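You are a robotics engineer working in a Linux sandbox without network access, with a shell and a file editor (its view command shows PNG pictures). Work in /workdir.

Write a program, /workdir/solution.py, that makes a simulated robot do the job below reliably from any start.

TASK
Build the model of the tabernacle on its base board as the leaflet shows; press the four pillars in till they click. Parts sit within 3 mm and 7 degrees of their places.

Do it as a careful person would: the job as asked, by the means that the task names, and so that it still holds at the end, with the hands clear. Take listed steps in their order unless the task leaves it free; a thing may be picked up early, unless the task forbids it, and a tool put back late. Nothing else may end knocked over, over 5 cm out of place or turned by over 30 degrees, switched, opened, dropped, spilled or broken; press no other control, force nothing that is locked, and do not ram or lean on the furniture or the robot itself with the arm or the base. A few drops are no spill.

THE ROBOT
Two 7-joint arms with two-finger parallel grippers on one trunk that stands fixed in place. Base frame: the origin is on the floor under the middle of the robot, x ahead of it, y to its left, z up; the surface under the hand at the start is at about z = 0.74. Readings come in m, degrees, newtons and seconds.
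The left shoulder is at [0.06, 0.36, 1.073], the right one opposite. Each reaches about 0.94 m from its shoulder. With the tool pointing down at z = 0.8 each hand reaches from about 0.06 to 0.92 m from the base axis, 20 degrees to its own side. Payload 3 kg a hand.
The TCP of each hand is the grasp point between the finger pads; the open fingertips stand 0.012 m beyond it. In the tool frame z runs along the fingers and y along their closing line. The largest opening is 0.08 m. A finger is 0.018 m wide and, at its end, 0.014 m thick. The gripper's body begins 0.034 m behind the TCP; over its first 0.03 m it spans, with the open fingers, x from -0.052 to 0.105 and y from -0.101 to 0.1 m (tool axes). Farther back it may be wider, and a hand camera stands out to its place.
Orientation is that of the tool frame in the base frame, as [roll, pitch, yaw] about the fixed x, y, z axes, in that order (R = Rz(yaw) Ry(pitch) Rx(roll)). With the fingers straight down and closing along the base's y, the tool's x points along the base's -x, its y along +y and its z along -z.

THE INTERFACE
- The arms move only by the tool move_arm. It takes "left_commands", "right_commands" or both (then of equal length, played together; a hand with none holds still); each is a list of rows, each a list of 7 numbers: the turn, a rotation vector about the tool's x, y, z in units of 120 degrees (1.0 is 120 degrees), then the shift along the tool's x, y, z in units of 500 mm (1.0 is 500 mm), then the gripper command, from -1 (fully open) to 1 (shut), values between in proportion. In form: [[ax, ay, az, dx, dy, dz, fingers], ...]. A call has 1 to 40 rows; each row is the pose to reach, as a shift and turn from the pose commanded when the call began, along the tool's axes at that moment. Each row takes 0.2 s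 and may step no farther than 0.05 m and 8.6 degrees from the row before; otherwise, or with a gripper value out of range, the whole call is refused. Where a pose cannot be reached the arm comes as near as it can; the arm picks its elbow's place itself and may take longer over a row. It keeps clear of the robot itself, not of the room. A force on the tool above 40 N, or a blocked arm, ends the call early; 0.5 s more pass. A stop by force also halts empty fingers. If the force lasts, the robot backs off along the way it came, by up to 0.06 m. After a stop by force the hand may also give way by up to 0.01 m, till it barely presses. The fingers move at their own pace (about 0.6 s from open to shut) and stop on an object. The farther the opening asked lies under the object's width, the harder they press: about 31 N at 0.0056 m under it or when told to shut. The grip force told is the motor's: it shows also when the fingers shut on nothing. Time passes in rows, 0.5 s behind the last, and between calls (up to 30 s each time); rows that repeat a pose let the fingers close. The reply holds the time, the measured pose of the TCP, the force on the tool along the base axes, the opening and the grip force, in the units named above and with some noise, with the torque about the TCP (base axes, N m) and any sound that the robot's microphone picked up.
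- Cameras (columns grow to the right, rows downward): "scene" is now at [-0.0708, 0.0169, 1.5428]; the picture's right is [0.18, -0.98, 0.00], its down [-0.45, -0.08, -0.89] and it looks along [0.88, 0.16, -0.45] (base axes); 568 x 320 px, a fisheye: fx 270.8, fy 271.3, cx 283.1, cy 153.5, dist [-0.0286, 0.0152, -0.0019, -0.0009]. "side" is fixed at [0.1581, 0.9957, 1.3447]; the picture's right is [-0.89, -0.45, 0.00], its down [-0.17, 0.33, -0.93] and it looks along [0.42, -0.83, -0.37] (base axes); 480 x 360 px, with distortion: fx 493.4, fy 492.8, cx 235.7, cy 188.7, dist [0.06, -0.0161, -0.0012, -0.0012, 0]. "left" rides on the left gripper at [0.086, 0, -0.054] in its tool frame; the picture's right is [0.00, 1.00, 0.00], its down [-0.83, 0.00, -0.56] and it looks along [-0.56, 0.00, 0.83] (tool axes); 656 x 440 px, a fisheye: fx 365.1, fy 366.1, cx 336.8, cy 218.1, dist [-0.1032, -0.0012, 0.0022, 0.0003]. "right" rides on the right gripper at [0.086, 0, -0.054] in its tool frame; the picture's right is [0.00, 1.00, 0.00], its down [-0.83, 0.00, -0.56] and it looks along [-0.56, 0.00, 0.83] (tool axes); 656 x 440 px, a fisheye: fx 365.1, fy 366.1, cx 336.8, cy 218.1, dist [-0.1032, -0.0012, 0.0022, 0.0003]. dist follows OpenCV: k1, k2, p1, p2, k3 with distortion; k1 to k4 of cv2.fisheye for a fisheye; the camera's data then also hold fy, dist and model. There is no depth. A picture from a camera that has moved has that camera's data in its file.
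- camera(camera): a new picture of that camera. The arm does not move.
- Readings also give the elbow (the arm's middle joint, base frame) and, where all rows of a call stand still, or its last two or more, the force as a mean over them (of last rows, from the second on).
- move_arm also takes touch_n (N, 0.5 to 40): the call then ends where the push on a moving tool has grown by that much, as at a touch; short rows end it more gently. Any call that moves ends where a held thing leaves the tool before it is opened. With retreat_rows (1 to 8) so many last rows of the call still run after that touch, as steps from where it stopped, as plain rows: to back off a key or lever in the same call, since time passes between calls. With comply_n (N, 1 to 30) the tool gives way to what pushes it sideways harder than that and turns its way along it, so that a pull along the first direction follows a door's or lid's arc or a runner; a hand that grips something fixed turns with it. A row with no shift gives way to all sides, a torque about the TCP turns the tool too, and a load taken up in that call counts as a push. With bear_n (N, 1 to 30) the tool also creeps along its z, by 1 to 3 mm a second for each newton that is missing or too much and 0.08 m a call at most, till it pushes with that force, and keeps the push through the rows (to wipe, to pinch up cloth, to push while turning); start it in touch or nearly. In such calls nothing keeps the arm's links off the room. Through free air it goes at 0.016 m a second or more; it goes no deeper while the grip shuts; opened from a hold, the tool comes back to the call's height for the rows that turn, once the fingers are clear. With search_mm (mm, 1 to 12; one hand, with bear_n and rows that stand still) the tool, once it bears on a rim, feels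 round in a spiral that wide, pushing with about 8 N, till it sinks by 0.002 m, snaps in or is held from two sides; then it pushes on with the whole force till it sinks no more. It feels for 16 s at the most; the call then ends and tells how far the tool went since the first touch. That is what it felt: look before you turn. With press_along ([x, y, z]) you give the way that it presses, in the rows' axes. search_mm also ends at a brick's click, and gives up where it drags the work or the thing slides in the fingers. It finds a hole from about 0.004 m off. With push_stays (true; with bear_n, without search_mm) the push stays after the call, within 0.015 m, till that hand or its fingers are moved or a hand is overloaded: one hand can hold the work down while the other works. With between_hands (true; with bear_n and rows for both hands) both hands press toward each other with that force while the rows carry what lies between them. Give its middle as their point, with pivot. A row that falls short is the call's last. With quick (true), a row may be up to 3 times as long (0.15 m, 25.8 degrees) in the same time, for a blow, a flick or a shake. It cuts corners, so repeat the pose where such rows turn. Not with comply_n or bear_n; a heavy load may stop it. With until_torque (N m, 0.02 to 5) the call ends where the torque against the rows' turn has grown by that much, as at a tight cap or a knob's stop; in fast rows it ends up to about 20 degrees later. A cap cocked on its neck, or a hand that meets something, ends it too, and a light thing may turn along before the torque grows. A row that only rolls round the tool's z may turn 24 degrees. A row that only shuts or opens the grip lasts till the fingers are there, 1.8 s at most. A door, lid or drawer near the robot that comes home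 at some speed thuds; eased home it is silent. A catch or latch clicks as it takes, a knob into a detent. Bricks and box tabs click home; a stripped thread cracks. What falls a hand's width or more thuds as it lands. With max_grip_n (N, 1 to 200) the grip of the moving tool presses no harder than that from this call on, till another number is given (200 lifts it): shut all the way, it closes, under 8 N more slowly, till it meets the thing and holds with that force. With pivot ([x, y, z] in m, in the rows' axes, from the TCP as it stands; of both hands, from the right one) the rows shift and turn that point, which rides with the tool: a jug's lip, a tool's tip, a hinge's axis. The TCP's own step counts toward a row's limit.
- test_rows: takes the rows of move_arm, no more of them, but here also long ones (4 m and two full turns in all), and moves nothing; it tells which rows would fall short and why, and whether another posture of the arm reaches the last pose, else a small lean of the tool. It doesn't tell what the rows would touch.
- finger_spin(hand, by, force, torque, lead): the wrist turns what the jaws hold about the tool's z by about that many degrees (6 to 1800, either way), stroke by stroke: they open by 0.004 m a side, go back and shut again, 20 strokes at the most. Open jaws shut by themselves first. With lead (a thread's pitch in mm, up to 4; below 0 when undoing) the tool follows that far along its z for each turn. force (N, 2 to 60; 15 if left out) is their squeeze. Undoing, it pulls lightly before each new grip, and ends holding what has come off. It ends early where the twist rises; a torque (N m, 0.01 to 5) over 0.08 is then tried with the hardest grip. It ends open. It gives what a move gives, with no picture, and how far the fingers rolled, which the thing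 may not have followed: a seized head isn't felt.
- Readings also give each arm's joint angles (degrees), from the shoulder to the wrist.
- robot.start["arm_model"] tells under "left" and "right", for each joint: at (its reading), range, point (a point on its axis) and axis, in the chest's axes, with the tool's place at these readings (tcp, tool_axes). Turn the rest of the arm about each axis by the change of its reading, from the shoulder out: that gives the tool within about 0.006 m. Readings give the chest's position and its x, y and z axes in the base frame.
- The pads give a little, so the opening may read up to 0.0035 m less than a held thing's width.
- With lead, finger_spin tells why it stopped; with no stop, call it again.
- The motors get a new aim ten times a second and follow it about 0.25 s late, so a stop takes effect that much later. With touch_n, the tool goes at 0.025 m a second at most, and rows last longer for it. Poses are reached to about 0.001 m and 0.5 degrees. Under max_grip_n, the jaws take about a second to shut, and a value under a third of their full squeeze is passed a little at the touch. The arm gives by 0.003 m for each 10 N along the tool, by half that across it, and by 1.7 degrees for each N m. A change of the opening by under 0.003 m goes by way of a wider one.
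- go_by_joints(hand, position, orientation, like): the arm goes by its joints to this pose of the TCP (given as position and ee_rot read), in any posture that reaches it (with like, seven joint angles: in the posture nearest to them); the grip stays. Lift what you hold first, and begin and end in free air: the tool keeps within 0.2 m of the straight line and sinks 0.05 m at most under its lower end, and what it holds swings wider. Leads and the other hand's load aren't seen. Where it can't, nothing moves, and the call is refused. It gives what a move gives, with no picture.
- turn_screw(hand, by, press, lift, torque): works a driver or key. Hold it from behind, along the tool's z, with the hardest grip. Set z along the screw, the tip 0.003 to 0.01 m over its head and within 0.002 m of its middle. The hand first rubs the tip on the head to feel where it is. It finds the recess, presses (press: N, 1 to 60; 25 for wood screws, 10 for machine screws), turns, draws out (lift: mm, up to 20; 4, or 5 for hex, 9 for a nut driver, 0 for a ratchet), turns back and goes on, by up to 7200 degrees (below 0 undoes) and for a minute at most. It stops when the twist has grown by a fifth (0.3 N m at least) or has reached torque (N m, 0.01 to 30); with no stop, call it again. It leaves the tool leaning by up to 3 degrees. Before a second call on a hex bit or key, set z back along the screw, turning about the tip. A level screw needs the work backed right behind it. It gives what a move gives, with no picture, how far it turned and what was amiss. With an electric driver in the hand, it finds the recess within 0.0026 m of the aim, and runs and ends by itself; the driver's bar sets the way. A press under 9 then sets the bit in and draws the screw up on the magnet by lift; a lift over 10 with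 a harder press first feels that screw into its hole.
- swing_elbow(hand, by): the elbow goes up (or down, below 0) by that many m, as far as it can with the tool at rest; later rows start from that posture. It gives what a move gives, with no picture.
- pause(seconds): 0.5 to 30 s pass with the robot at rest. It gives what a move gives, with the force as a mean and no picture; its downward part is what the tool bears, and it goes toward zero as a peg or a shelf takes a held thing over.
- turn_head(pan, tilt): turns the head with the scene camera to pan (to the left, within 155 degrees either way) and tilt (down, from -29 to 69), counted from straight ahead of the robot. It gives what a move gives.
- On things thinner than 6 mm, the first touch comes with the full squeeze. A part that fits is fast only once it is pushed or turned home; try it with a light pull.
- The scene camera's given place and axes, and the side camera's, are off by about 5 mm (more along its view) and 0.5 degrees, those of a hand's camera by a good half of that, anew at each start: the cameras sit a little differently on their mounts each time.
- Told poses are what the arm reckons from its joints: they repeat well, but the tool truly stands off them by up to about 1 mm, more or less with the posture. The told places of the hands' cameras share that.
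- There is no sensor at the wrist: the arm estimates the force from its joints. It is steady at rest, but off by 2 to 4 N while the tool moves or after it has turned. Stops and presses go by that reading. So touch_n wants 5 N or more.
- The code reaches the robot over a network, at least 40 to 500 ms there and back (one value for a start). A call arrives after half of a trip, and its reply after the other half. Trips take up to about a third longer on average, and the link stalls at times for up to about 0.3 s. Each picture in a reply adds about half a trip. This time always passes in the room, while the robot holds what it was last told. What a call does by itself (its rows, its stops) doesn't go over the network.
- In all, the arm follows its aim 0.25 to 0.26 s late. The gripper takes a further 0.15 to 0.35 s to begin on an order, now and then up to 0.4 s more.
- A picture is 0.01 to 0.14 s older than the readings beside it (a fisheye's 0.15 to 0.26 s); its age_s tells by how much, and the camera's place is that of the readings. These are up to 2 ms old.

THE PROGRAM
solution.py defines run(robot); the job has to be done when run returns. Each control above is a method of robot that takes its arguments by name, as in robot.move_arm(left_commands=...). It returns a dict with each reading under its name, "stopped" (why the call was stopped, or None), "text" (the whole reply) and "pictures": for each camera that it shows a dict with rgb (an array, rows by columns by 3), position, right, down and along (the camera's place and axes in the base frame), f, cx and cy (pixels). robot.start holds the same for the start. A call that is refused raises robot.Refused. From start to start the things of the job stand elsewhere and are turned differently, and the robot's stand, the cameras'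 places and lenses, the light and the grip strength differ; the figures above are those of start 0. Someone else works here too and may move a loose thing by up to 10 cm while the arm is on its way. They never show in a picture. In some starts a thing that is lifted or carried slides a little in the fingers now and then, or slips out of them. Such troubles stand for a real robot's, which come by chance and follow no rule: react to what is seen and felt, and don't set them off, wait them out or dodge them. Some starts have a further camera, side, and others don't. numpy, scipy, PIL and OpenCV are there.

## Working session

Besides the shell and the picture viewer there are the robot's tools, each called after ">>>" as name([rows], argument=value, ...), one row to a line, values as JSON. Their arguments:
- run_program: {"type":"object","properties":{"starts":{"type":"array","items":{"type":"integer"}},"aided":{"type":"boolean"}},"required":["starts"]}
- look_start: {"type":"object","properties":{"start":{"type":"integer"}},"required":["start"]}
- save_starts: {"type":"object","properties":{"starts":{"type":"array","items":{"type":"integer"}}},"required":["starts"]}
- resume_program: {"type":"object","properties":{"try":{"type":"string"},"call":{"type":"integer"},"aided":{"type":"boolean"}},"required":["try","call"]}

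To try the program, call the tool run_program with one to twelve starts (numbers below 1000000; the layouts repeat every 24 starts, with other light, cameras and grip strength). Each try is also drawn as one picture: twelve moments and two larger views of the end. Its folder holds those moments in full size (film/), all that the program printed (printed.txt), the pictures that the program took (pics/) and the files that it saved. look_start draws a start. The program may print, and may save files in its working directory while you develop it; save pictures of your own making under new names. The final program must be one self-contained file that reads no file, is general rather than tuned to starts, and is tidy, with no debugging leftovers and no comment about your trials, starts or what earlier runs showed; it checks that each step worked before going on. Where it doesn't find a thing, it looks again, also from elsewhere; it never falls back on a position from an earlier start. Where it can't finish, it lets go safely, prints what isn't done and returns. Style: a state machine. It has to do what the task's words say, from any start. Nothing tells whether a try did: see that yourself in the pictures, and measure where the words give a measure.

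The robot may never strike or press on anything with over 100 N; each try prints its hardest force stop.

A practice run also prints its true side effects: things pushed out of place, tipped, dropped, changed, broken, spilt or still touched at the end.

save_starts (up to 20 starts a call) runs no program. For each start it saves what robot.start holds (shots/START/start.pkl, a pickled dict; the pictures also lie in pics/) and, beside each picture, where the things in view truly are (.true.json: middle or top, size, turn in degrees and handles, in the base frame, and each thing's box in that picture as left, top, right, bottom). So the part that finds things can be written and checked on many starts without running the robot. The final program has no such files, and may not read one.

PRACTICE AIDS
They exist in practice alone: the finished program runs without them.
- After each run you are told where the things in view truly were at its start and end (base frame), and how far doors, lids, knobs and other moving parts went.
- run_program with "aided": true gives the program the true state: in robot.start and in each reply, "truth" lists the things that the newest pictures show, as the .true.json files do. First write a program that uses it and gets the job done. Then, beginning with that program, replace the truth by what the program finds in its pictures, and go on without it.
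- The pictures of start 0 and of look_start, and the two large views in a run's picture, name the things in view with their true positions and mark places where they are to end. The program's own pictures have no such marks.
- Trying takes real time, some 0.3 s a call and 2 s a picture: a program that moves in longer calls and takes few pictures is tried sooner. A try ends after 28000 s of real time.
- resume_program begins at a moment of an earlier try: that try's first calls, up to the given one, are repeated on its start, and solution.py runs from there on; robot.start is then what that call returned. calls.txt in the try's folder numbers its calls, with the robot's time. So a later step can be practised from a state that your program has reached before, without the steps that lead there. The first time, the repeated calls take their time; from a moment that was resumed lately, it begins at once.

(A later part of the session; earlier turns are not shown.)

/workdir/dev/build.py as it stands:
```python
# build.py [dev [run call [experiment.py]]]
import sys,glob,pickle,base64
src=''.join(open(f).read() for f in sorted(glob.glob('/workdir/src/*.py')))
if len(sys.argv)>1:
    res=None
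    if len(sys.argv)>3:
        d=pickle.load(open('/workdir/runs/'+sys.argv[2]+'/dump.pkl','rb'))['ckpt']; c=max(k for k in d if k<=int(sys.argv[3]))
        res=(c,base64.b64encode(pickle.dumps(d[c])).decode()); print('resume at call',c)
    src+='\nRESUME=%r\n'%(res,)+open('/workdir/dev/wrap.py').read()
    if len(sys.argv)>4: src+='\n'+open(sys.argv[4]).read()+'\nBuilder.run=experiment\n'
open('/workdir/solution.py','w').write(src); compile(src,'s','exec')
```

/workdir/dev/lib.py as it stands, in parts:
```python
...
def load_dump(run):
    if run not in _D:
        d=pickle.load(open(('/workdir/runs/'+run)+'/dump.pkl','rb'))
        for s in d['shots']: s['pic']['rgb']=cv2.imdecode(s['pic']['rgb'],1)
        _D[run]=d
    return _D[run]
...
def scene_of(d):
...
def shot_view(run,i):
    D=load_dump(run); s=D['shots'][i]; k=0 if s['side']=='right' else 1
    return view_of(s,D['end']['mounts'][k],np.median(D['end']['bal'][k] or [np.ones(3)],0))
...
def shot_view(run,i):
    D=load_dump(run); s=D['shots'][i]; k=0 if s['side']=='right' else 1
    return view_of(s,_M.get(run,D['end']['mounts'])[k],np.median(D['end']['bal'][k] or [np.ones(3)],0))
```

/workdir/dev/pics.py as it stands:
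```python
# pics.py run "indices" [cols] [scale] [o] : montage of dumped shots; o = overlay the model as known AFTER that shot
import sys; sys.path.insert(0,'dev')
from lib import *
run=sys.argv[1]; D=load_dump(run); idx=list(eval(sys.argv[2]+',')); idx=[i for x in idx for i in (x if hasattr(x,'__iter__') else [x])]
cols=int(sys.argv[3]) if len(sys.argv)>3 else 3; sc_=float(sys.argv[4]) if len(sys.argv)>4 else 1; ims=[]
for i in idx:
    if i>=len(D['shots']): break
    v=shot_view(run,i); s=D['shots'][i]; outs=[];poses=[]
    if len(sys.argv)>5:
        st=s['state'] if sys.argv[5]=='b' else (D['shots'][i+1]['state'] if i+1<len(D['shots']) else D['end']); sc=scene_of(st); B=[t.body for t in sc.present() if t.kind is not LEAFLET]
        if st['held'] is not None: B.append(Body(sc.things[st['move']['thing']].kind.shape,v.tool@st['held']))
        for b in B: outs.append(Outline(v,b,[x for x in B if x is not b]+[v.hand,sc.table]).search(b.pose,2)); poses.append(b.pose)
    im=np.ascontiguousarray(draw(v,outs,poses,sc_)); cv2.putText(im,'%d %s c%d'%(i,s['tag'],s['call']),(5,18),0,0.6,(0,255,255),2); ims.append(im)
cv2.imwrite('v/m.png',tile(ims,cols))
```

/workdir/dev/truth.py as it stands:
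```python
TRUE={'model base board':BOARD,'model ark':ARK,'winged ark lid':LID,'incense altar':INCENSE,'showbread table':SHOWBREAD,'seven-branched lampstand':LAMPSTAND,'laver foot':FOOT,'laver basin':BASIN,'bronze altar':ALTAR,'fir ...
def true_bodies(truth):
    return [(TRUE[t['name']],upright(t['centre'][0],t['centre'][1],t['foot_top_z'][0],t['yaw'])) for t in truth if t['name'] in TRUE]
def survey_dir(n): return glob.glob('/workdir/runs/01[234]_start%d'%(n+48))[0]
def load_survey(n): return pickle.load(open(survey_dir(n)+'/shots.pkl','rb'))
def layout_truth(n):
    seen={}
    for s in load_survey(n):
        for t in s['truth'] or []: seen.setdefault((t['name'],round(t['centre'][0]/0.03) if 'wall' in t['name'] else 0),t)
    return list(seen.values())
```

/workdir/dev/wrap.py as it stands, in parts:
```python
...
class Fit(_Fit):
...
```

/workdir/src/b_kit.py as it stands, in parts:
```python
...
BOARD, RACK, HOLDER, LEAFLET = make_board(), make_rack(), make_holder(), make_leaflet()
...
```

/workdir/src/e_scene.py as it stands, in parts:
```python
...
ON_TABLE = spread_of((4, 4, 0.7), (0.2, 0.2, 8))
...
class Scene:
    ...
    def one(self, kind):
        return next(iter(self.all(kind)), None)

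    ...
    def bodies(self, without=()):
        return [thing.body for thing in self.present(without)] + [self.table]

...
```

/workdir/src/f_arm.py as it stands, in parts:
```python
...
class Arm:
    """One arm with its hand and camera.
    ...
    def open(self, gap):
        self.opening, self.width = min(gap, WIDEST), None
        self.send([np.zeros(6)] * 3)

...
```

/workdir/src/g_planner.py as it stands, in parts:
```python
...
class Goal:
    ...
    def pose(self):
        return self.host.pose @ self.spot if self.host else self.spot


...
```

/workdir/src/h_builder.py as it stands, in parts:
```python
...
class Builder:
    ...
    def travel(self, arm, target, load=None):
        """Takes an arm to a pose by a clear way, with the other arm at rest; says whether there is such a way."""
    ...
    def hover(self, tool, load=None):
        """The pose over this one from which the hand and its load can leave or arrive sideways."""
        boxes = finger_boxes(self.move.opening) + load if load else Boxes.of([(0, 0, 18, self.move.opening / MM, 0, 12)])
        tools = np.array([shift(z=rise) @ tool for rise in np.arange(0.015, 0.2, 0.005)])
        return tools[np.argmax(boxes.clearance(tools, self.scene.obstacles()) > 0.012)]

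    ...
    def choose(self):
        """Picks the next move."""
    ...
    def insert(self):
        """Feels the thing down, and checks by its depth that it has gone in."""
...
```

```bash
cd /workdir; python3 dev/lg.py 028_start107 380 470 f | cut -c1-700; echo; python3 dev/lg.py 028_start112 415 450 f | cut -c1-900; echo; python3 dev/lg.py 028_start109 830 860 f | cut -c1-900
```

```text
CARRY 385 |p69 B r2 q0.93 [0.3 0.2 0.5] [0 0.1 0] n188; laver foot r2 q0.19 [0.2 0 0] [0 0 0] n2; laver foot r1 q0.20 [0.2 0 0] [0 0 0] n2; laver foot r4 q0.20 [0.2 0 0] [0 0 0] n2; SETBACK a move ended early: the laver foot is not where it was;
RECOVER 393
CARRY 393 |p70 B r2 q0.95 [-0.2 -0.1 0.1] [0 0.1 0] n184; laver foot r2 q0.00 [0 0 0] [0 0 0] n1; laver foot r1 q0.00 [0 0 0] [0 0 0] n1; laver foot r4 q0.00 [0 0 0] [0 0 0] n1; SETBACK a move ended early: the laver foot is not where it was;
RECOVER 397
CARRY 397 |p71 laver basin hand r2 q0.66 [-1. -0.2 0.7] [0 0.6 0] n227; laver basin hand r4 q0.66 [-6.6 -0.1 2.3] [0 10.8 0] n223; laver basin hand r4 q0.66 [-5.7 -0.1 -1.2] [0.1 9.9 0] n223; laver basin hand r4 q0.49 [-3. 0 -4.1] [0 1.5 0] n225; laver basin hand r4 q0.53 [2.2 0.1 -4.5] [0 -15.4 0] n229;
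INSERT 402 feel -> [0.9 0.7 0.2] F [-0.2 -0.5 0.9] gap 30.7;
RELEASE 405
CHECK 407 |p72 locate share 0.59; laver basin r2 q0.70 [0 0.1 -0.3] [0 0 -0.1] n270;
CHOOSE 409 => left leaflet SLIDE cost 3.8 slant 35 open 0/22 at [862. -85.5 741.4] to [861.2 -125.9 741.4] (0s);
APPROACH 409 |p73 leaflet r5 q0.13 [-0.9 2. -0.1] [0 0.1 1.2] n80; leaflet r2 q0.08 [0.6 1.4 0] [0 0 0.7] n82; leaflet r9 q0.09 [-1.3 5.8 -0.3] [-0.1 0.1 0.4] n108; SETBACK the leaflet is not where it was;
SEARCH 417 |p74 |p75 |p76 |p77 leaflet r8 q0.33 [0.3 8.7 0.1] [0 0 -3.6] n248; leaflet r8 q0.15 [-6.1 1.9 -0.1] [0 0 -3.4] n302;
CHOOSE 434 => left leaflet SLIDE cost 3.4 slant 30 open 0/22 at [839.6 -65.3 740.1] to [836.2 -105.6 740.1] (0s);
APPROACH 434 |p78 leaflet r5 q0.57 [-7.8 8.4 -0.2] [-0.1 0.1 -3.7] n88; leaflet r2 q0.28 [0.1 0.6 0] [0 0 -0.1] n104; leaflet r9 q0.57 [-7.8 8.5 -0.2] [-0.1 0.1 -3.7] n88; SETBACK the leaflet does not stand as it was seen;
CHOOSE 442 => left leaflet SLIDE cost 3.6 slant 35 open 0/22 at [832.5 -56.2 739.8] to [825.4 -104.1 739.9] (0s);
APPROACH 442 |p79 leaflet r5 q0.57 [0 0.5 -0.2] [-0.1 0.1 -0.2] n84; leaflet r2 q0.57 [0 0.5 -0.2] [-0.1 0.1 -0.2] n83; leaflet r9 q0.55 [0 0.5 -0.2] [-0.1 0.1 -0.2] n85;
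GRASP 448 |p80 leaflet r2 q0.58 [-0.1 -0.4 -0.1] [0 0 -0.1] n84; leaflet r1 q0.58 [-0.1 -0.4 -0.1] [0 0 -0.1] n84; leaflet r4 q0.58 [-0.1 -0.4 -0.1] [0 0 -0.1] n84;
SLIDE 455 |p81 leaflet r7 q0.55 [3.9 4. 0.1] [0 0.1 1.4] n71; leaflet r4 q0.58 [4. 4. 0.1] [0 0 1.4] n76; leaflet r13 q0.58 [4. 4. 0.1] [0 0 1.4] n76;
CHOOSE 461 => right laver basin seat cost 0.1 slant 0 open 32/54 at [568.1 -73.1 739.7] to [730.7 -214.4 774.2] (0s);
APPROACH 461 |p82 locate share 0.56; laver basin r2 q0.70 [0.2 0.4 -0.3] [0 0 -0.3] n278;
GRASP 469 |p83 laver basin r2 q0.62 [0 0.1 -0.1] [0 0 1.] n268; laver basin r1 q0.62 [0 0.1 -0.1] [0 0 1.2] n269; laver basin r4 q0.62 [0.1 0.1 -0.1] [0 0 0.8] n268; shut 30.7 for 32.2;


CARRY 416 |p70 B r2 q0.89 [-0.1 -0.1 -0.1] [0 0.1 0] n223; laver foot r2 q0.63 [0.2 -0.2 0] [0 0 0] n19; laver basin hand r2 q0.73 [-0.4 -0.1 -0.3] [0.2 0 0.1] n178;
ALIGN 423 feel -> [-0.1 0.6 9.] F [0.5 0.9 0.6] gap 30.9; |p71 B r2 q0.88 [0 0 -0.1] [0 0 0] n211; laver foot r2 q0.30 [0.2 -0.3 0] [0 0 0] n3; laver foot r1 q0.30 [0.2 -0.3 0] [0 0 0] n3; laver foot r4 q0.30 [0.2 -0.3 0] [0 0 0] n3; laver basin hand r2 q0.70 [-0.4 -0.1 -0.5] [0.2 0.1 0.1] n161;
INSERT 427 feel -> [0.2 0.9 0] F [-0.5 -0.1 -0.4] gap 30.9;
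RELEASE 431
CHECK 433 |p72 B r2 q0.88 [-0.1 0.1 0.1] [0 0 0] n225; laver foot r2 q0.00 [0 0 0] [0 0 0] n0; laver foot r1 q0.00 [0 0 0] [0 0 0] n0; laver foot r4 q0.00 [0 0 0] [0 0 0] n0; B r5 q0.88 [0 0 0] [0 0 0] n226; laver foot r5 q0.00 [0 0 0] [0 0 0] n0; laver foot r2 q0.00 [0 0 0] [0 0 0] n0; laver foot r9 q0.00 [0 0 0] [0 0 0] n0; laver basin r5 q0.76 [-2.2 0.5 0.2] [-0.5 3.5 0.2] n255; SETBACK the laver basin does not sit right;
CHOOSE 435 => right laver basin seat cost 0.0 slant 4 open 32/54 at [754.5 -272.9 774.4] to [753.6 -275. 774.2] (0s);
APPROACH 435 |p73 B r5 q0.85 [0.4 -0.1 0.1] [-0.2 -0.1 0] n358; laver foot r5 q0.76 [0.4 -0.2 0] [0 0 0] n16; laver basin r5 q0.87 [1.1 -0.6 -0.2] [0.6 -3.5 0.2] n275;
GRASP 442 |p74 B r2 q0.86 [0.2 -0.1 -0.2] [-0.1 0 0] n247; laver foot r2 q0.77 [0.5 -0.1 0] [0 0 0] n31; laver basin r2 q0.83 [0 -0.1 0.2] [0.1 -0.2 0.4] n261; shut 30.6 for 32.2;
CARRY 448 |p75 B r2 q0.86 [-0.3 0.1 0.2] [0 0 0] n333; laver foot r2 q0.85 [0.7 0.5 0.1] [0 0 -0.1] n75; laver basin hand r2 q0.68 [0.9 -0.1 -0.3] [-0.1 -0.2 0] n199; laver basin hand r4 q0.73 [2. 0.1 -1.] [-0.1 0.2 0] n195; laver basin hand r4 q0.48 [-0.3 -0.3 -2.7] [0 4.3 0] n201; laver basin hand r4 q0.37 [-3.7 -0.3 -2.9] [0.1 -1.7 0] n212; laver basin hand r4 q0.04 [-0.6 0 1.1] [0 5.4 0] n223;


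RELEASE 832
CHECK 834 |p141 B r2 q0.75 [0.2 -0.1 -0.1] [-0.1 0 0] n233; long wall r2 q0.83 [-0.4 -0.1 0] [0.1 0 -0.2] n66;
CHOOSE 836 => left red screen seat cost 6.0 slant 30 open 14/28 at [787.9 139.7 746.1] to [707.4 -211.7 773.9] (0s);
APPROACH 836 |p142 panel rack r5 q0.89 [0 0.3 0] [0 0.1 0.1] n420; red screen r2 q0.80 [0.5 -0.1 -0.2] [-3.6 0 -0.1] n127; red screen r2 q0.80 [0.5 -0.2 -0.2] [0.3 0 -0.1] n127; red screen r2 q0.10 [0.1 0.3 -0.2] [-1.4 0 0.4] n123; purple veil r2 q0.77 [0 -0.3 0] [-3.8 0 -0.4] n146; purple veil r2 q0.78 [-0.1 -0.3 -0.1] [0.1 0 -0.4] n145; purple veil r2 q0.15 [0.6 0.2 0.1] [-1.6 0 0.3] n131; SETBACK the red screen does not stand as it was seen;
CHOOSE 842 => left red screen SLIDE cost 3.6 slant 4 open 14/22 at [788. 140.6 745.8] to [673.2 122. 745.7] (1s);
APPROACH 842 |p143 panel rack r5 q0.91 [-0.3 -0.2 -0.5] [0 -0.1 -0.1] n460; red screen r2 q0.07 [-0.4 -0.1 0.1] [1.3 0 -0.1] n148; red screen r2 q0.83 [-0.3 0 0.2] [0.4 0 0.1] n137; red screen r2 q0.09 [-0.4 0 0] [0.3 0 0] n125; purple veil r2 q0.29 [0 0.3 0] [-2.1 0 -0.2] n93; purple veil r2 q0.82 [-0.1 -0.1 -0.1] [0.1 0 0.3] n100; purple veil r2 q0.10 [-0.1 0.1 0] [-0.7 0 0.1] n89;
GRASP 849 |p144 panel rack r2 q0.91 [0.2 0 0.1] [0 0 0] n437; red screen r2 q0.80 [0.1 0 0] [-0.2 0 0] n130; shut 13.2 for 14.0;
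SLIDE 855 |p145 panel rack r7 q0.93 [0.2 -0.4 -0.2] [0 0 -0.1] n464;
CHOOSE 860 => right red screen seat cost 1.8 slant 4 open 14/22 at [673.5 121.1 745.4] to [707.4 -211.7 773.9] (0s);
APPROACH 860 |p146 panel rack r5 q0.87 [-0.6 1.6 0.8] [0 0.2 0.1] n441; red screen r2 q0.12 [-0.3 0 0] [0.3 0 -0.1] n141; red screen r2 q0.83 [-0.4 0 0.1] [0.4 0 -0.2] n139; red screen r2 q0.09 [-0.4 0 0] [0.6 0 -0.1] n123; purple veil r2 q0.19 [0 0.4 0] [-1.9 0 0.3] n91; purple veil r2 q0.70 [0.1 -0.1 -0.1] [-0.1 0 -0.1] n99; purple veil r2 q0.04 [0 0 0] [-0.1 0 0] n90;
```

```bash
cd /workdir; python3 dev/lg.py 028_start107 0 470 s | cut -c1-300; grep -n "leaflet r" runs/028_start107/log.txt | head -30; python3 dev/pics.py 028_start107 "73,75,78,81" 2 0.8 o
```

```text
87 right bronze altar seat cost 0.0 slant 0 [-0.7 0 7.3] [0.9 0.4 -0.4]
123 right laver foot seat cost 1.6 slant 0 [-0.2 -0.3 7.2] [0.3 0.3 0.4]
154 right showbread table seat cost 0.0 slant 0 [-0.1 -0.1 6.7] [0 0.7 3.7] [0.2 0 3.4] [0.5 -0.1 4.] [-0.2 0.2 0.1]
208 right incense altar seat cost 0.0 slant 0 [-0.1 0 7.6] [-0.3 -0.1 1.]
237 right ark seat cost 0.3 slant 5 !!SETBACK the ark is not where it was SEARCH242
262 right ark seat cost 0.3 slant 10 [0.2 0.4 7.] [-0.1 1. -0.5]
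296 right lampstand seat cost 0.0 slant 0 [0.4 -0.9 7.3] [0.3 0.7 -0.4]
325 right fire grate seat cost 0.5 slant 0 [0.1 0.5 10.5] [0.6 0.2 1.1]
357 right leaflet SLIDE cost 3.0 slant 20
373 right laver basin seat cost 3.9 slant 30 !!SETBACK a move ended early: the laver foot is not where it was RECOVER393 !!SETBACK a move ended early: the laver foot is not where it was RECOVER397 [0.9 0.7 0.2]
409 left leaflet SLIDE cost 3.8 slant 35 !!SETBACK the leaflet is not where it was SEARCH417
434 left leaflet SLIDE cost 3.4 slant 30 !!SETBACK the leaflet does not stand as it was seen
442 left leaflet SLIDE cost 3.6 slant 35
461 right laver basin seat cost 0.1 slant 0
```

View /workdir/v/m.png

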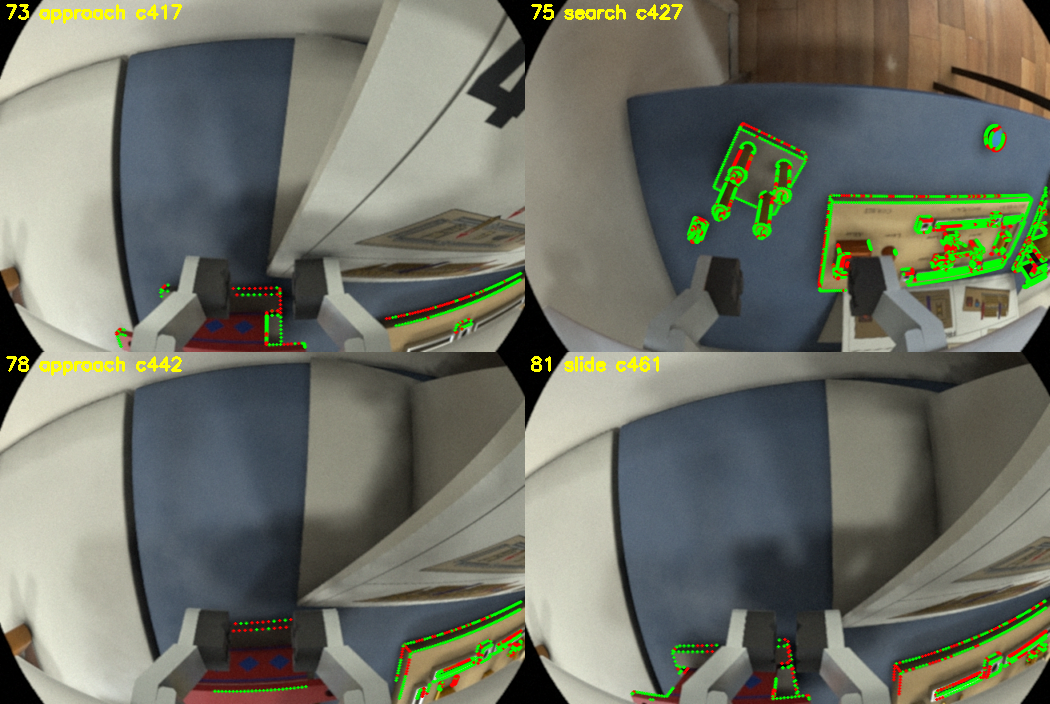

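```bash
cd /workdir; python3 dev/lg.py 028_start107 357 373 f | cut -c1-500; for s in 116 117 113 111 109 115; do echo == $s; python3 dev/lg.py 028_start$s 0 2000 f | grep -A4 "leaflet SLIDE" | grep -i "leaflet" | cut -c1-330; done; ls runs/028_start107; cat runs/028_start107/*.txt | grep -i "leaflet" | grep -v "fit\|=>" | head
```

```text
CHOOSE 357 => right leaflet SLIDE cost 3.0 slant 20 open 0/22 at [859.2 -125.8 741.5] to [859.7 -80.9 741.6] (31s);
APPROACH 357 |p64 leaflet r5 q0.73 [0.8 0.5 0] [0 0 -0.1] n153;
GRASP 361 |p65 leaflet r2 q0.70 [0 -0.3 0] [0 0.1 0.1] n145;
SLIDE 367 |p66 leaflet r7 q0.72 [1.2 -4.4 -0.1] [0 0.1 -0.3] n162;
CHOOSE 373 => right laver basin seat cost 3.9 slant 30 open 32/54 at [878. -463. 740] to [730.5 -214.3 773.9] (0s);
APPROACH 373 |p67 locate share 0.47; laver basin r2 q0.78 [0.3 0.1 0.6] [0 0 0.3] n243;
== 116
CHOOSE 104 => right leaflet SLIDE cost 3.1 slant 20 open 0/22 at [856.4 -189.6 741.6] to [856.4 -109.6 741.6] (42s);
APPROACH 104 |p23 leaflet r5 q0.72 [1.7 1.9 0] [0 0 0.1] n155;
GRASP 108 |p24 leaflet r2 q0.70 [0 0 0] [0 0 0] n145;
SLIDE 113 |p25 leaflet r7 q0.70 [3.2 -3.9 0] [0 0.1 -1.2] n170;
CHOOSE 456 => left leaflet SLIDE cost 4.4 slant 40 open 0/22 at [861.3 -112.2 741.6] to [859.8 -189.6 741.6] (0s);
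APPROACH 456 |p78 leaflet r5 q0.22 [1.3 -0.3 0] [0 0 1.2] n105; leaflet r2 q0.22 [-0.6 1.7 -0.1] [0 0 0.2] n114; leaflet r9 q0.21 [1. -0.2 0.1] [0 0 2.] n77; SETBACK the leaflet is not where it was;
SEARCH 465 |p79 |p80 |p81 |p82 leaflet r8 q0.41 [1.9 3.6 0.1] [0 0 -3.3] n231; leaflet r8 q0.18 [-4.3 1. -0.1] [0 0 -2.8] n301;
CHOOSE 484 => left leaflet SLIDE cost 3.9 slant 35 open 0/22 at [837.3 -93.5 740.1] to [830.3 -170.6 740.1] (0s);
APPROACH 484 |p83 leaflet r5 q0.62 [-7.3 9.7 -0.3] [-0.1 0.1 -3.8] n119; SETBACK the leaflet does not stand as it was seen;
CHOOSE 492 => left leaflet SLIDE cost 4.0 slant 35 open 0/22 at [831. -83.1 739.8] to [817.5 -168.8 740] (0s);
APPROACH 492 |p84 leaflet r5 q0.62 [0.3 -0.2 -0.2] [-0.1 0.1 -0.1] n82;
GRASP 498 |p85 leaflet r2 q0.59 [0.1 -0.1 0] [0 0 0] n81; leaflet r1 q0.59 [0.1 -0.1 0] [0 0 0] n81; leaflet r4 q0.60 [0.1 -0.1 0] [0 0 0] n82;
SLIDE 504 |p86 leaflet r7 q0.59 [8.2 2.9 0.1] [0 0 2.8] n69; leaflet r4 q0.58 [8.2 3. 0.1] [0 0 2.8] n66; leaflet r13 q0.58 [8.2 3. 0.1] [0 0 2.8] n66;
== 117
CHOOSE 334 => right leaflet SLIDE cost 3.0 slant 20 open 0/22 at [854.5 -191.4 741.9] to [854.4 -162.5 741.8] (10s);
APPROACH 334 |p57 leaflet r5 q0.72 [2.3 1.2 0] [0.2 0.1 -0.1] n150;
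GRASP 340 |p58 leaflet r2 q0.72 [0.3 0.2 0] [0 0 0] n138;
SLIDE 345 |p59 leaflet r7 q0.72 [2.7 -4.1 0] [0 0.1 -0.8] n157;
CHOOSE 351 => right leaflet SLIDE cost 3.0 slant 20 open 0/22 at [859.3 -165.5 741.8] to [860 -120.5 741.9] (8s);
APPROACH 351 |p60 leaflet r5 q0.73 [0 0 0] [0 0 0] n149;
GRASP 354 |p61 leaflet r2 q0.72 [0.1 0.1 0] [0 0 0] n133;
SLIDE 360 |p62 leaflet r7 q0.74 [1.4 -3.8 0] [0 0 -0.6] n164;
CHOOSE 393 => left leaflet SLIDE cost 4.6 slant 45 open 0/22 at [861.4 -123.8 741.7] to [859.8 -191.6 741.6] (0s);
APPROACH 393 |p67 leaflet r5 q0.26 [-0.1 1.9 0] [0 0 1.2] n120; leaflet r2 q0.27 [0.6 -1.2 0] [0 0 0.7] n132; leaflet r9 q0.51 [-10.8 13.6 0] [0.2 -0.1 -3.2] n137; SETBACK the leaflet does not stand as it was seen;
CHOOSE 401 => left leaflet SLIDE cost 4.5 slant 40 open 0/22 at [851. -109.9 741.9] to [844.4 -190.6 741.4] (0s);
APPROACH 401 |p68 leaflet r5 q0.51 [-2. 0.5 -0.3] [-0.1 0.1 -0.1] n95; leaflet r2 q0.50 [-2. 0.5 -0.3] [-0.1 0.1 -0.1] n95; leaflet r9 q0.51 [-1.9 0.6 -0.3] [-0.1 0.1 -0.1] n95;
GRASP 407 |p69 leaflet r2 q0.53 [-1.9 0.3 0] [0 0 -0.1] n80; leaflet r1 q0.49 [-0.8 0.3 -0.1] [0 0.1 -0.1] n81; leaflet r4 q0.58 [-3.2 0.3 -0.3] [-0.1 0.2 -0.1] n79;
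SLIDE 413 |p70 leaflet r7 q0.55 [6.7 3.1 -0.1] [-0.1 0.1 2.4] n80; leaflet r4 q0.49 [7. 3.1 -0.1] [-0.1 0.1 2.5] n75; leaflet r13 q0.55 [6.7 3.1 -0.1] [-0.1 0.1 2.4] n79;
== 113
== 111
== 109
== 115
CHOOSE 86 => right leaflet SLIDE cost 3.0 slant 20 open 0/22 at [856.5 -187. 741.5] to [856.5 -142. 741.5] (41s);
APPROACH 86 |p20 leaflet r5 q0.71 [1.9 0.4 0] [0.1 0.1 0.1] n149;
GRASP 96 |p21 leaflet r2 q0.70 [0.3 0.2 0] [0 0.1 0] n141;
SLIDE 103 |p22 leaflet r7 q0.72 [3.7 -3.3 0] [0 0.1 -1.2] n165;
CHOOSE 383 => left leaflet SLIDE cost 4.5 slant 40 open 0/22 at [861.7 -144.7 741.5] to [861. -187.1 741.4] (0s);
APPROACH 383 |p65 leaflet r5 q0.43 [0.4 -3. -0.1] [0 0 0] n123; leaflet r2 q0.43 [0.3 -3. -0.1] [0 0 0] n122; leaflet r9 q0.53 [-2.6 -2.8 0.1] [-0.1 0.1 -0.1] n112;
GRASP 392 |p66 leaflet r2 q0.59 [-1.3 -0.2 -0.7] [-0.2 0.2 0] n70; leaflet r1 q0.59 [-1.3 -0.2 -0.7] [-0.2 0.2 0] n70; leaflet r4 q0.59 [-1.3 -0.2 -0.7] [-0.2 0.2 0] n69;
SLIDE 401 |p67 leaflet r7 q0.68 [3.5 4.6 -0.3] [-0.1 0 1.1] n112;
calls.txt
dump.pkl
film
film.png
log.txt
pics
printed.txt
solution.py
SETBACK the leaflet is not where it was
SETBACK the leaflet does not stand as it was seen
[417] the leaflet is not where it was
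[442] the leaflet does not stand as it was seen
```

```bash
cd /workdir; sed -i 's/for t in sc.present() if t.kind is not LEAFLET\]/for t in sc.present()]/' dev/pics.py; python3 dev/pics.py 028_start107 "66,67,68,69,70,71" 3 0.7 o; sed -n '372,395p' runs/028_start107/calls.txt | cut -c1-260
```

```text
372 545.8 s pause
373 545.9 s camera
374 549.9 s go_by_joints
375 551.7 s move_arm
376 552.8 s pause
377 553.0 s camera
378 554.2 s move_arm
379 556.3 s move_arm
380 557.4 s pause
381 557.5 s camera
382 558.8 s move_arm
383 559.8 s move_arm
384 560.9 s move_arm
385 562.8 s move_arm
386 564.1 s move_arm
387 565.3 s go_by_joints
388 566.6 s go_by_joints
389 569.3 s go_by_joints
390 570.6 s go_by_joints
391 571.5 s go_by_joints
392 572.7 s pause
393 572.8 s camera
394 574.3 s move_arm
395 575.4 s go_by_joints
```

View /workdir/v/m.png

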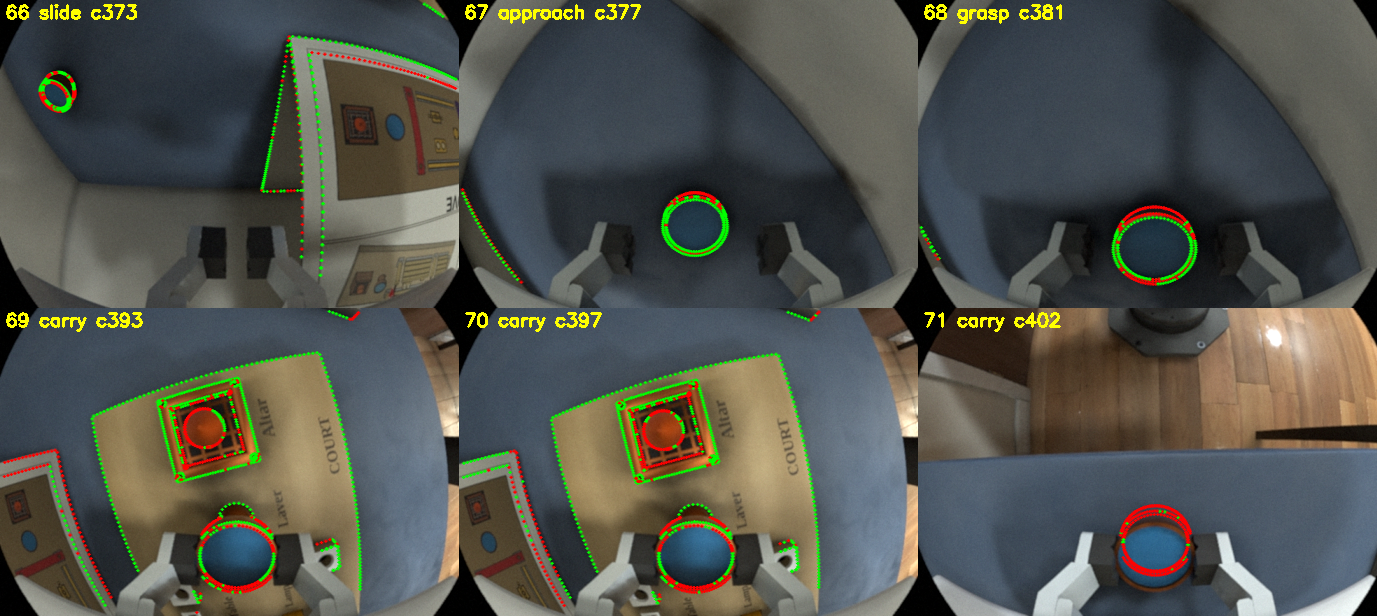

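```bash
cd /workdir; export OMP_NUM_THREADS=1 OPENBLAS_NUM_THREADS=1; cat > dev/t39.py <<'E'
import sys; sys.path.insert(0,'dev')
from lib import *
run=sys.argv[1]; D=load_dump(run); out=''
for i in range(int(sys.argv[2]),int(sys.argv[3])):
    s=D['shots'][i]; sc=scene_of(s['state']); L=sc.one(LEAFLET); v=shot_view(run,i)
    f=Fit([v],L.body,sc.bodies([L]),ON_TABLE,5); n=sum(o.worth.sum() for o in f.outlines)
    tr=[t for t in (s['truth'] or []) if 'leaflet' in str(t.get('name',''))]
    if n>15 or tr: out+='%d c%d %s%s q%.2f n%d %s %s\n'%(i,s['call'],s['side'][0],s['tag'][:4],f.quality,n,np.round(f.six[[0,1,5]]*[1e3,1e3,1],1),tr[:1])
print(out)
E
python3 dev/t39.py 028_start117 62 68 & python3 dev/t39.py 028_start116 25 79 | awk 'NR%2==1' | cut -c1-200; wait
```

```text
62 c366 rslid q0.74 n164 [ 1.4 -3.8 -0.6] []
63 c372 rappr q0.62 n20 [-1.2  0.6 -0.4] []
64 c376 rgras q0.54 n16 [-0.3  0.4  0.1] []
67 c401 lappr q0.26 n120 [-0.1  1.9  1.2] []

25 c119 rslid q0.70 n170 [ 3.2 -3.9 -1.2] []
29 c147 rchec q0.67 n47 [2.1 0.  0.2] []
32 c169 rcarr q0.73 n81 [-2.  -0.8 -0. ] []
34 c180 rchec q0.73 n87 [-1.6 -0.9 -0.2] []
37 c199 rcarr q0.84 n72 [-1.8  0.   0.1] []
39 c211 rchec q0.84 n66 [-2.4 -0.   0.2] []
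42 c229 rslid q0.83 n33 [-1.2 -0.3 -0.2] []
46 c255 ralig q0.75 n104 [-0.3 -1.5  0.2] []
53 c303 rappr q0.70 n19 [ 0.2  0.5 -0.3] []
56 c320 ralig q0.81 n87 [-4.2 -2.6 -0.6] []
60 c348 rcarr q0.74 n106 [-2.2 -2.2 -0.1] []
62 c359 rchec q0.75 n113 [-1.9 -1.8 -0.1] []
66 c380 ralig q0.77 n62 [-2.5  0.2 -0. ] []
70 c409 rcarr q0.74 n91 [-2.3 -1.7 -0.4] []
72 c421 rchec q0.76 n90 [-2.4 -0.6  0. ] []
74 c431 rgras q0.64 n19 [ 0.2 -1.7 -0.3] []
```

```bash
cd /workdir; cat dev/x13.py | head -30; cat > dev/x14.py <<'E'
def experiment(b):
    b.choose(); m=b.move; arm=m.arm; n=[0]
    def snap():
        b.left.robot.pause(seconds=0.5)
        im=b.left.robot._r.camera(camera='scene')['pictures']['scene']['rgb']
        cv2.imwrite('s%d.png'%n[0],np.asarray(im)[...,::-1]); n[0]+=1
    b.left.robot.turn_head(pan=-5,tilt=40)
    snap()
    sw=Arm.swing
    def swing(s,target,joints,splits=2):
        sw(s,target,joints,splits); print(s.side,target[:3,3]*1e3,target[:3,2],target[:3,0],np.degrees(joints),np.degrees(s.joints)); snap()
    Arm.swing=swing
    b.travel(arm,b.hover(m.thing.pose@m.grip))
    arm.open(m.opening); snap()
E
python3 dev/build.py dev 028_start116 456 dev/x14.py
```

```text
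def experiment(b):
    st=State.CHOOSE
    while st is not State.INSERT: st=getattr(b,st.value)()
    arm=b.move.arm; depth=b.move.goal.depth
    for aside in ((0,0),(0.8,-1),(-1.2,0),(1.2,2),(0,5),(-1.5,4)):
        arm.move(b.aim(depth+2.5*MM,aside),0.03,b.lead_point())
        arm.feel(shift(z=-4*MM-b.height())@arm.pose); h0=b.height(); B0=b.move.goal.pose; H0=b.held; t0=_T[0]
        rep=arm.robot.move_arm(**{arm.side+'_commands':[[0,0,0,0,0,0,1]]*3},bear_n=6,search_mm=4); arm.read(rep)
        b.sight_load()
        print(aside,'h %.1f ->'%(h0*1e3),(arm.pose@b.held-b.move.goal.pose)[:3,3]*1e3,'board',(b.move.goal.pose-B0)[:2,3]*1e3,'slip',six_of(inverse(H0)@b.held)*[1e3,1e3,1e3,1,1,1],'%.0fs'%(_T[0]-t0),rep['stopped'],[l for l in rep['text'].splitlines() if 'search' in l or 'heard' in l or 'felt' in l][:2])
        arm.move(shift(z=depth+3*MM-b.height())@arm.pose,0.02); b.align()
resume at call 456
```

>>> resume_program(try="028_start116", call=456)

```text
start 116: the program ran to its end; ended at 779 s after 24 calls; force stops 0; side effects: tb leaflet is still touched; picture: runs/030_start116/film.png
truly, at the start (base frame, m): model base board middle [0.731, -0.144, 0.755], turned -91.0 degrees; model ark middle [0.594, -0.105, 0.752], turned -75.0 degrees; winged ark lid middle [0.832, -0.428, 0.753], turned 109.0 degrees; incense altar middle [0.621, -0.24, 0.757], turned 75.0 degrees; showbread table middle [0.573, -0.554, 0.756], turned -6.0 degrees; seven-branched lampstand middle [0.631, -0.394, 0.764], turned -80.0 degrees; laver foot middle [0.566, -0.248, 0.753], turned -119.0 degrees; laver basin middle [0.768, -0.428, 0.749], turned -65.0 degrees; bronze altar middle [0.848, -0.534, 0.757], turned -66.0 degrees; fire grate middle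 [0.786, -0.503, 0.754], turned -143.0 degrees; end wall panel middle [0.655, 0.13, 0.783], turned -81.0 degrees; short wall panel middle [0.586, 0.119, 0.783], turned -81.0 degrees; short wall panel middle [0.69, 0.135, 0.783], turned -81.0 degrees; long wall panel middle [0.621, 0.125, 0.783], turned -81.0 degrees; long wall panel middle [0.724, 0.14, 0.783], turned -81.0 degrees; purple veil panel middle [0.759, 0.145, 0.78], turned -81.0 degrees
truly, at the end (base frame, m): model base board middle [0.73, -0.144, 0.755], turned -91.0 degrees; model ark middle [0.734, -0.018, 0.767], turned -92.0 degrees; winged ark lid middle [0.734, -0.018, 0.786], turned 88.0 degrees; incense altar middle [0.732, -0.091, 0.772], turned 89.0 degrees; showbread table middle [0.75, -0.148, 0.771], turned 88.0 degrees; seven-branched lampstand middle [0.711, -0.147, 0.779], turned 89.0 degrees; laver foot middle [0.728, -0.24, 0.768], turned -139.0 degrees; laver basin middle [0.728, -0.24, 0.784], turned 146.0 degrees; bronze altar middle [0.727, -0.293, 0.772], turned -1.0 degrees; fire grate middle [0.727, -0.293, 0.792], turned -92.0 degrees; end wall panel middle [0.655, 0.13, 0.783], turned -81.0 degrees; short wall panel middle [0.586, 0.119, 0.783], turned -81.0 degrees; short wall panel middle [0.69, 0.135, 0.783], turned -81.0 degrees; long wall panel middle [0.621, 0.125, 0.783], turned -81.0 degrees; long wall panel middle [0.724, 0.14, 0.783], turned -81.0 degrees; purple veil panel middle [0.759, 0.145, 0.78], turned -81.0 degrees
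right [ 566.3 -184.7  947.1] [ 0. -0. -1.] [-0. -1.  0.] [ 16.    6.9   3.3 130.4  -2.2  40.8 -68.2] [ 17.1   6.8   2.1 130.4  -1.6  40.8 -68.9]
right [ 483.1 -267.3 1008.6] [ 0. -0. -1.] [-0.7 -0.7 -0. ] [  8.7 -15.4   3.9 145.7  -0.   48.7 -31.9] [  8.5 -15.6   4.1 145.9   0.2  48.4 -32.2]
right [ 400. -350. 1070.] [ 0.  0. -1.] [-1.  0. -0.] [ -0.4 -37.8   2.  154.1   1.4  63.7   0.5] [ -0.5 -38.1   1.9 154.5   1.4  63.4   0.4]
left [ 524.6  294.4 1015.3] [ 0.2  0.  -1. ] [-0.7  0.7 -0.1] [ 10.4 -13.2  -1.8 144.8  -5.2  39.4 -28.6] [ 10.1 -13.2  -1.4 144.9  -5.2  39.3 -28.5]
left [649.1 239.  960.8] [ 0.3  0.  -0.9] [-0.1  1.  -0. ] [ 18.2  11.   -6.5 128.4  -9.8  22.6 -63.8] [ 16.6  11.   -4.9 128.3 -11.   22.8 -62.9]
left [898.  128.1 851.9] [ 0.6 -0.  -0.8] [ 0.8 -0.   0.6] [  24.1   65.4  -13.5   63.9   -5.7   13.5 -153.5] [  24.4   65.2  -13.7   64.3   -3.6   13.5 -155.5]
calls 472 sim 778 s real 24 s open seats 11
```

```bash
cd /workdir; ls runs/030_start116; python3 - <<'E'
import cv2,glob,numpy as np
fs=sorted(glob.glob('runs/030_start116/s*.png')); fs=[f for f in fs if 'sol' not in f]; print(fs)
ims=[cv2.imread(f)[20:300,110:460] for f in fs[3:]]
ims=[cv2.resize(i,None,fx=1.5,fy=1.5) for i in ims]
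while len(ims)%3: ims.append(ims[-1]*0)
cv2.imwrite('v/m.png',np.vstack([np.hstack(ims[k:k+3]) for k in range(0,len(ims),3)]))
E
```

```text
calls.txt
dump.pkl
film
film.png
log.txt
pics
printed.txt
s0.png
s1.png
s2.png
s3.png
s4.png
s5.png
s6.png
s7.png
solution.py
['runs/030_start116/s0.png', 'runs/030_start116/s1.png', 'runs/030_start116/s2.png', 'runs/030_start116/s3.png', 'runs/030_start116/s4.png', 'runs/030_start116/s5.png', 'runs/030_start116/s6.png', 'runs/030_start116/s7.png']
```

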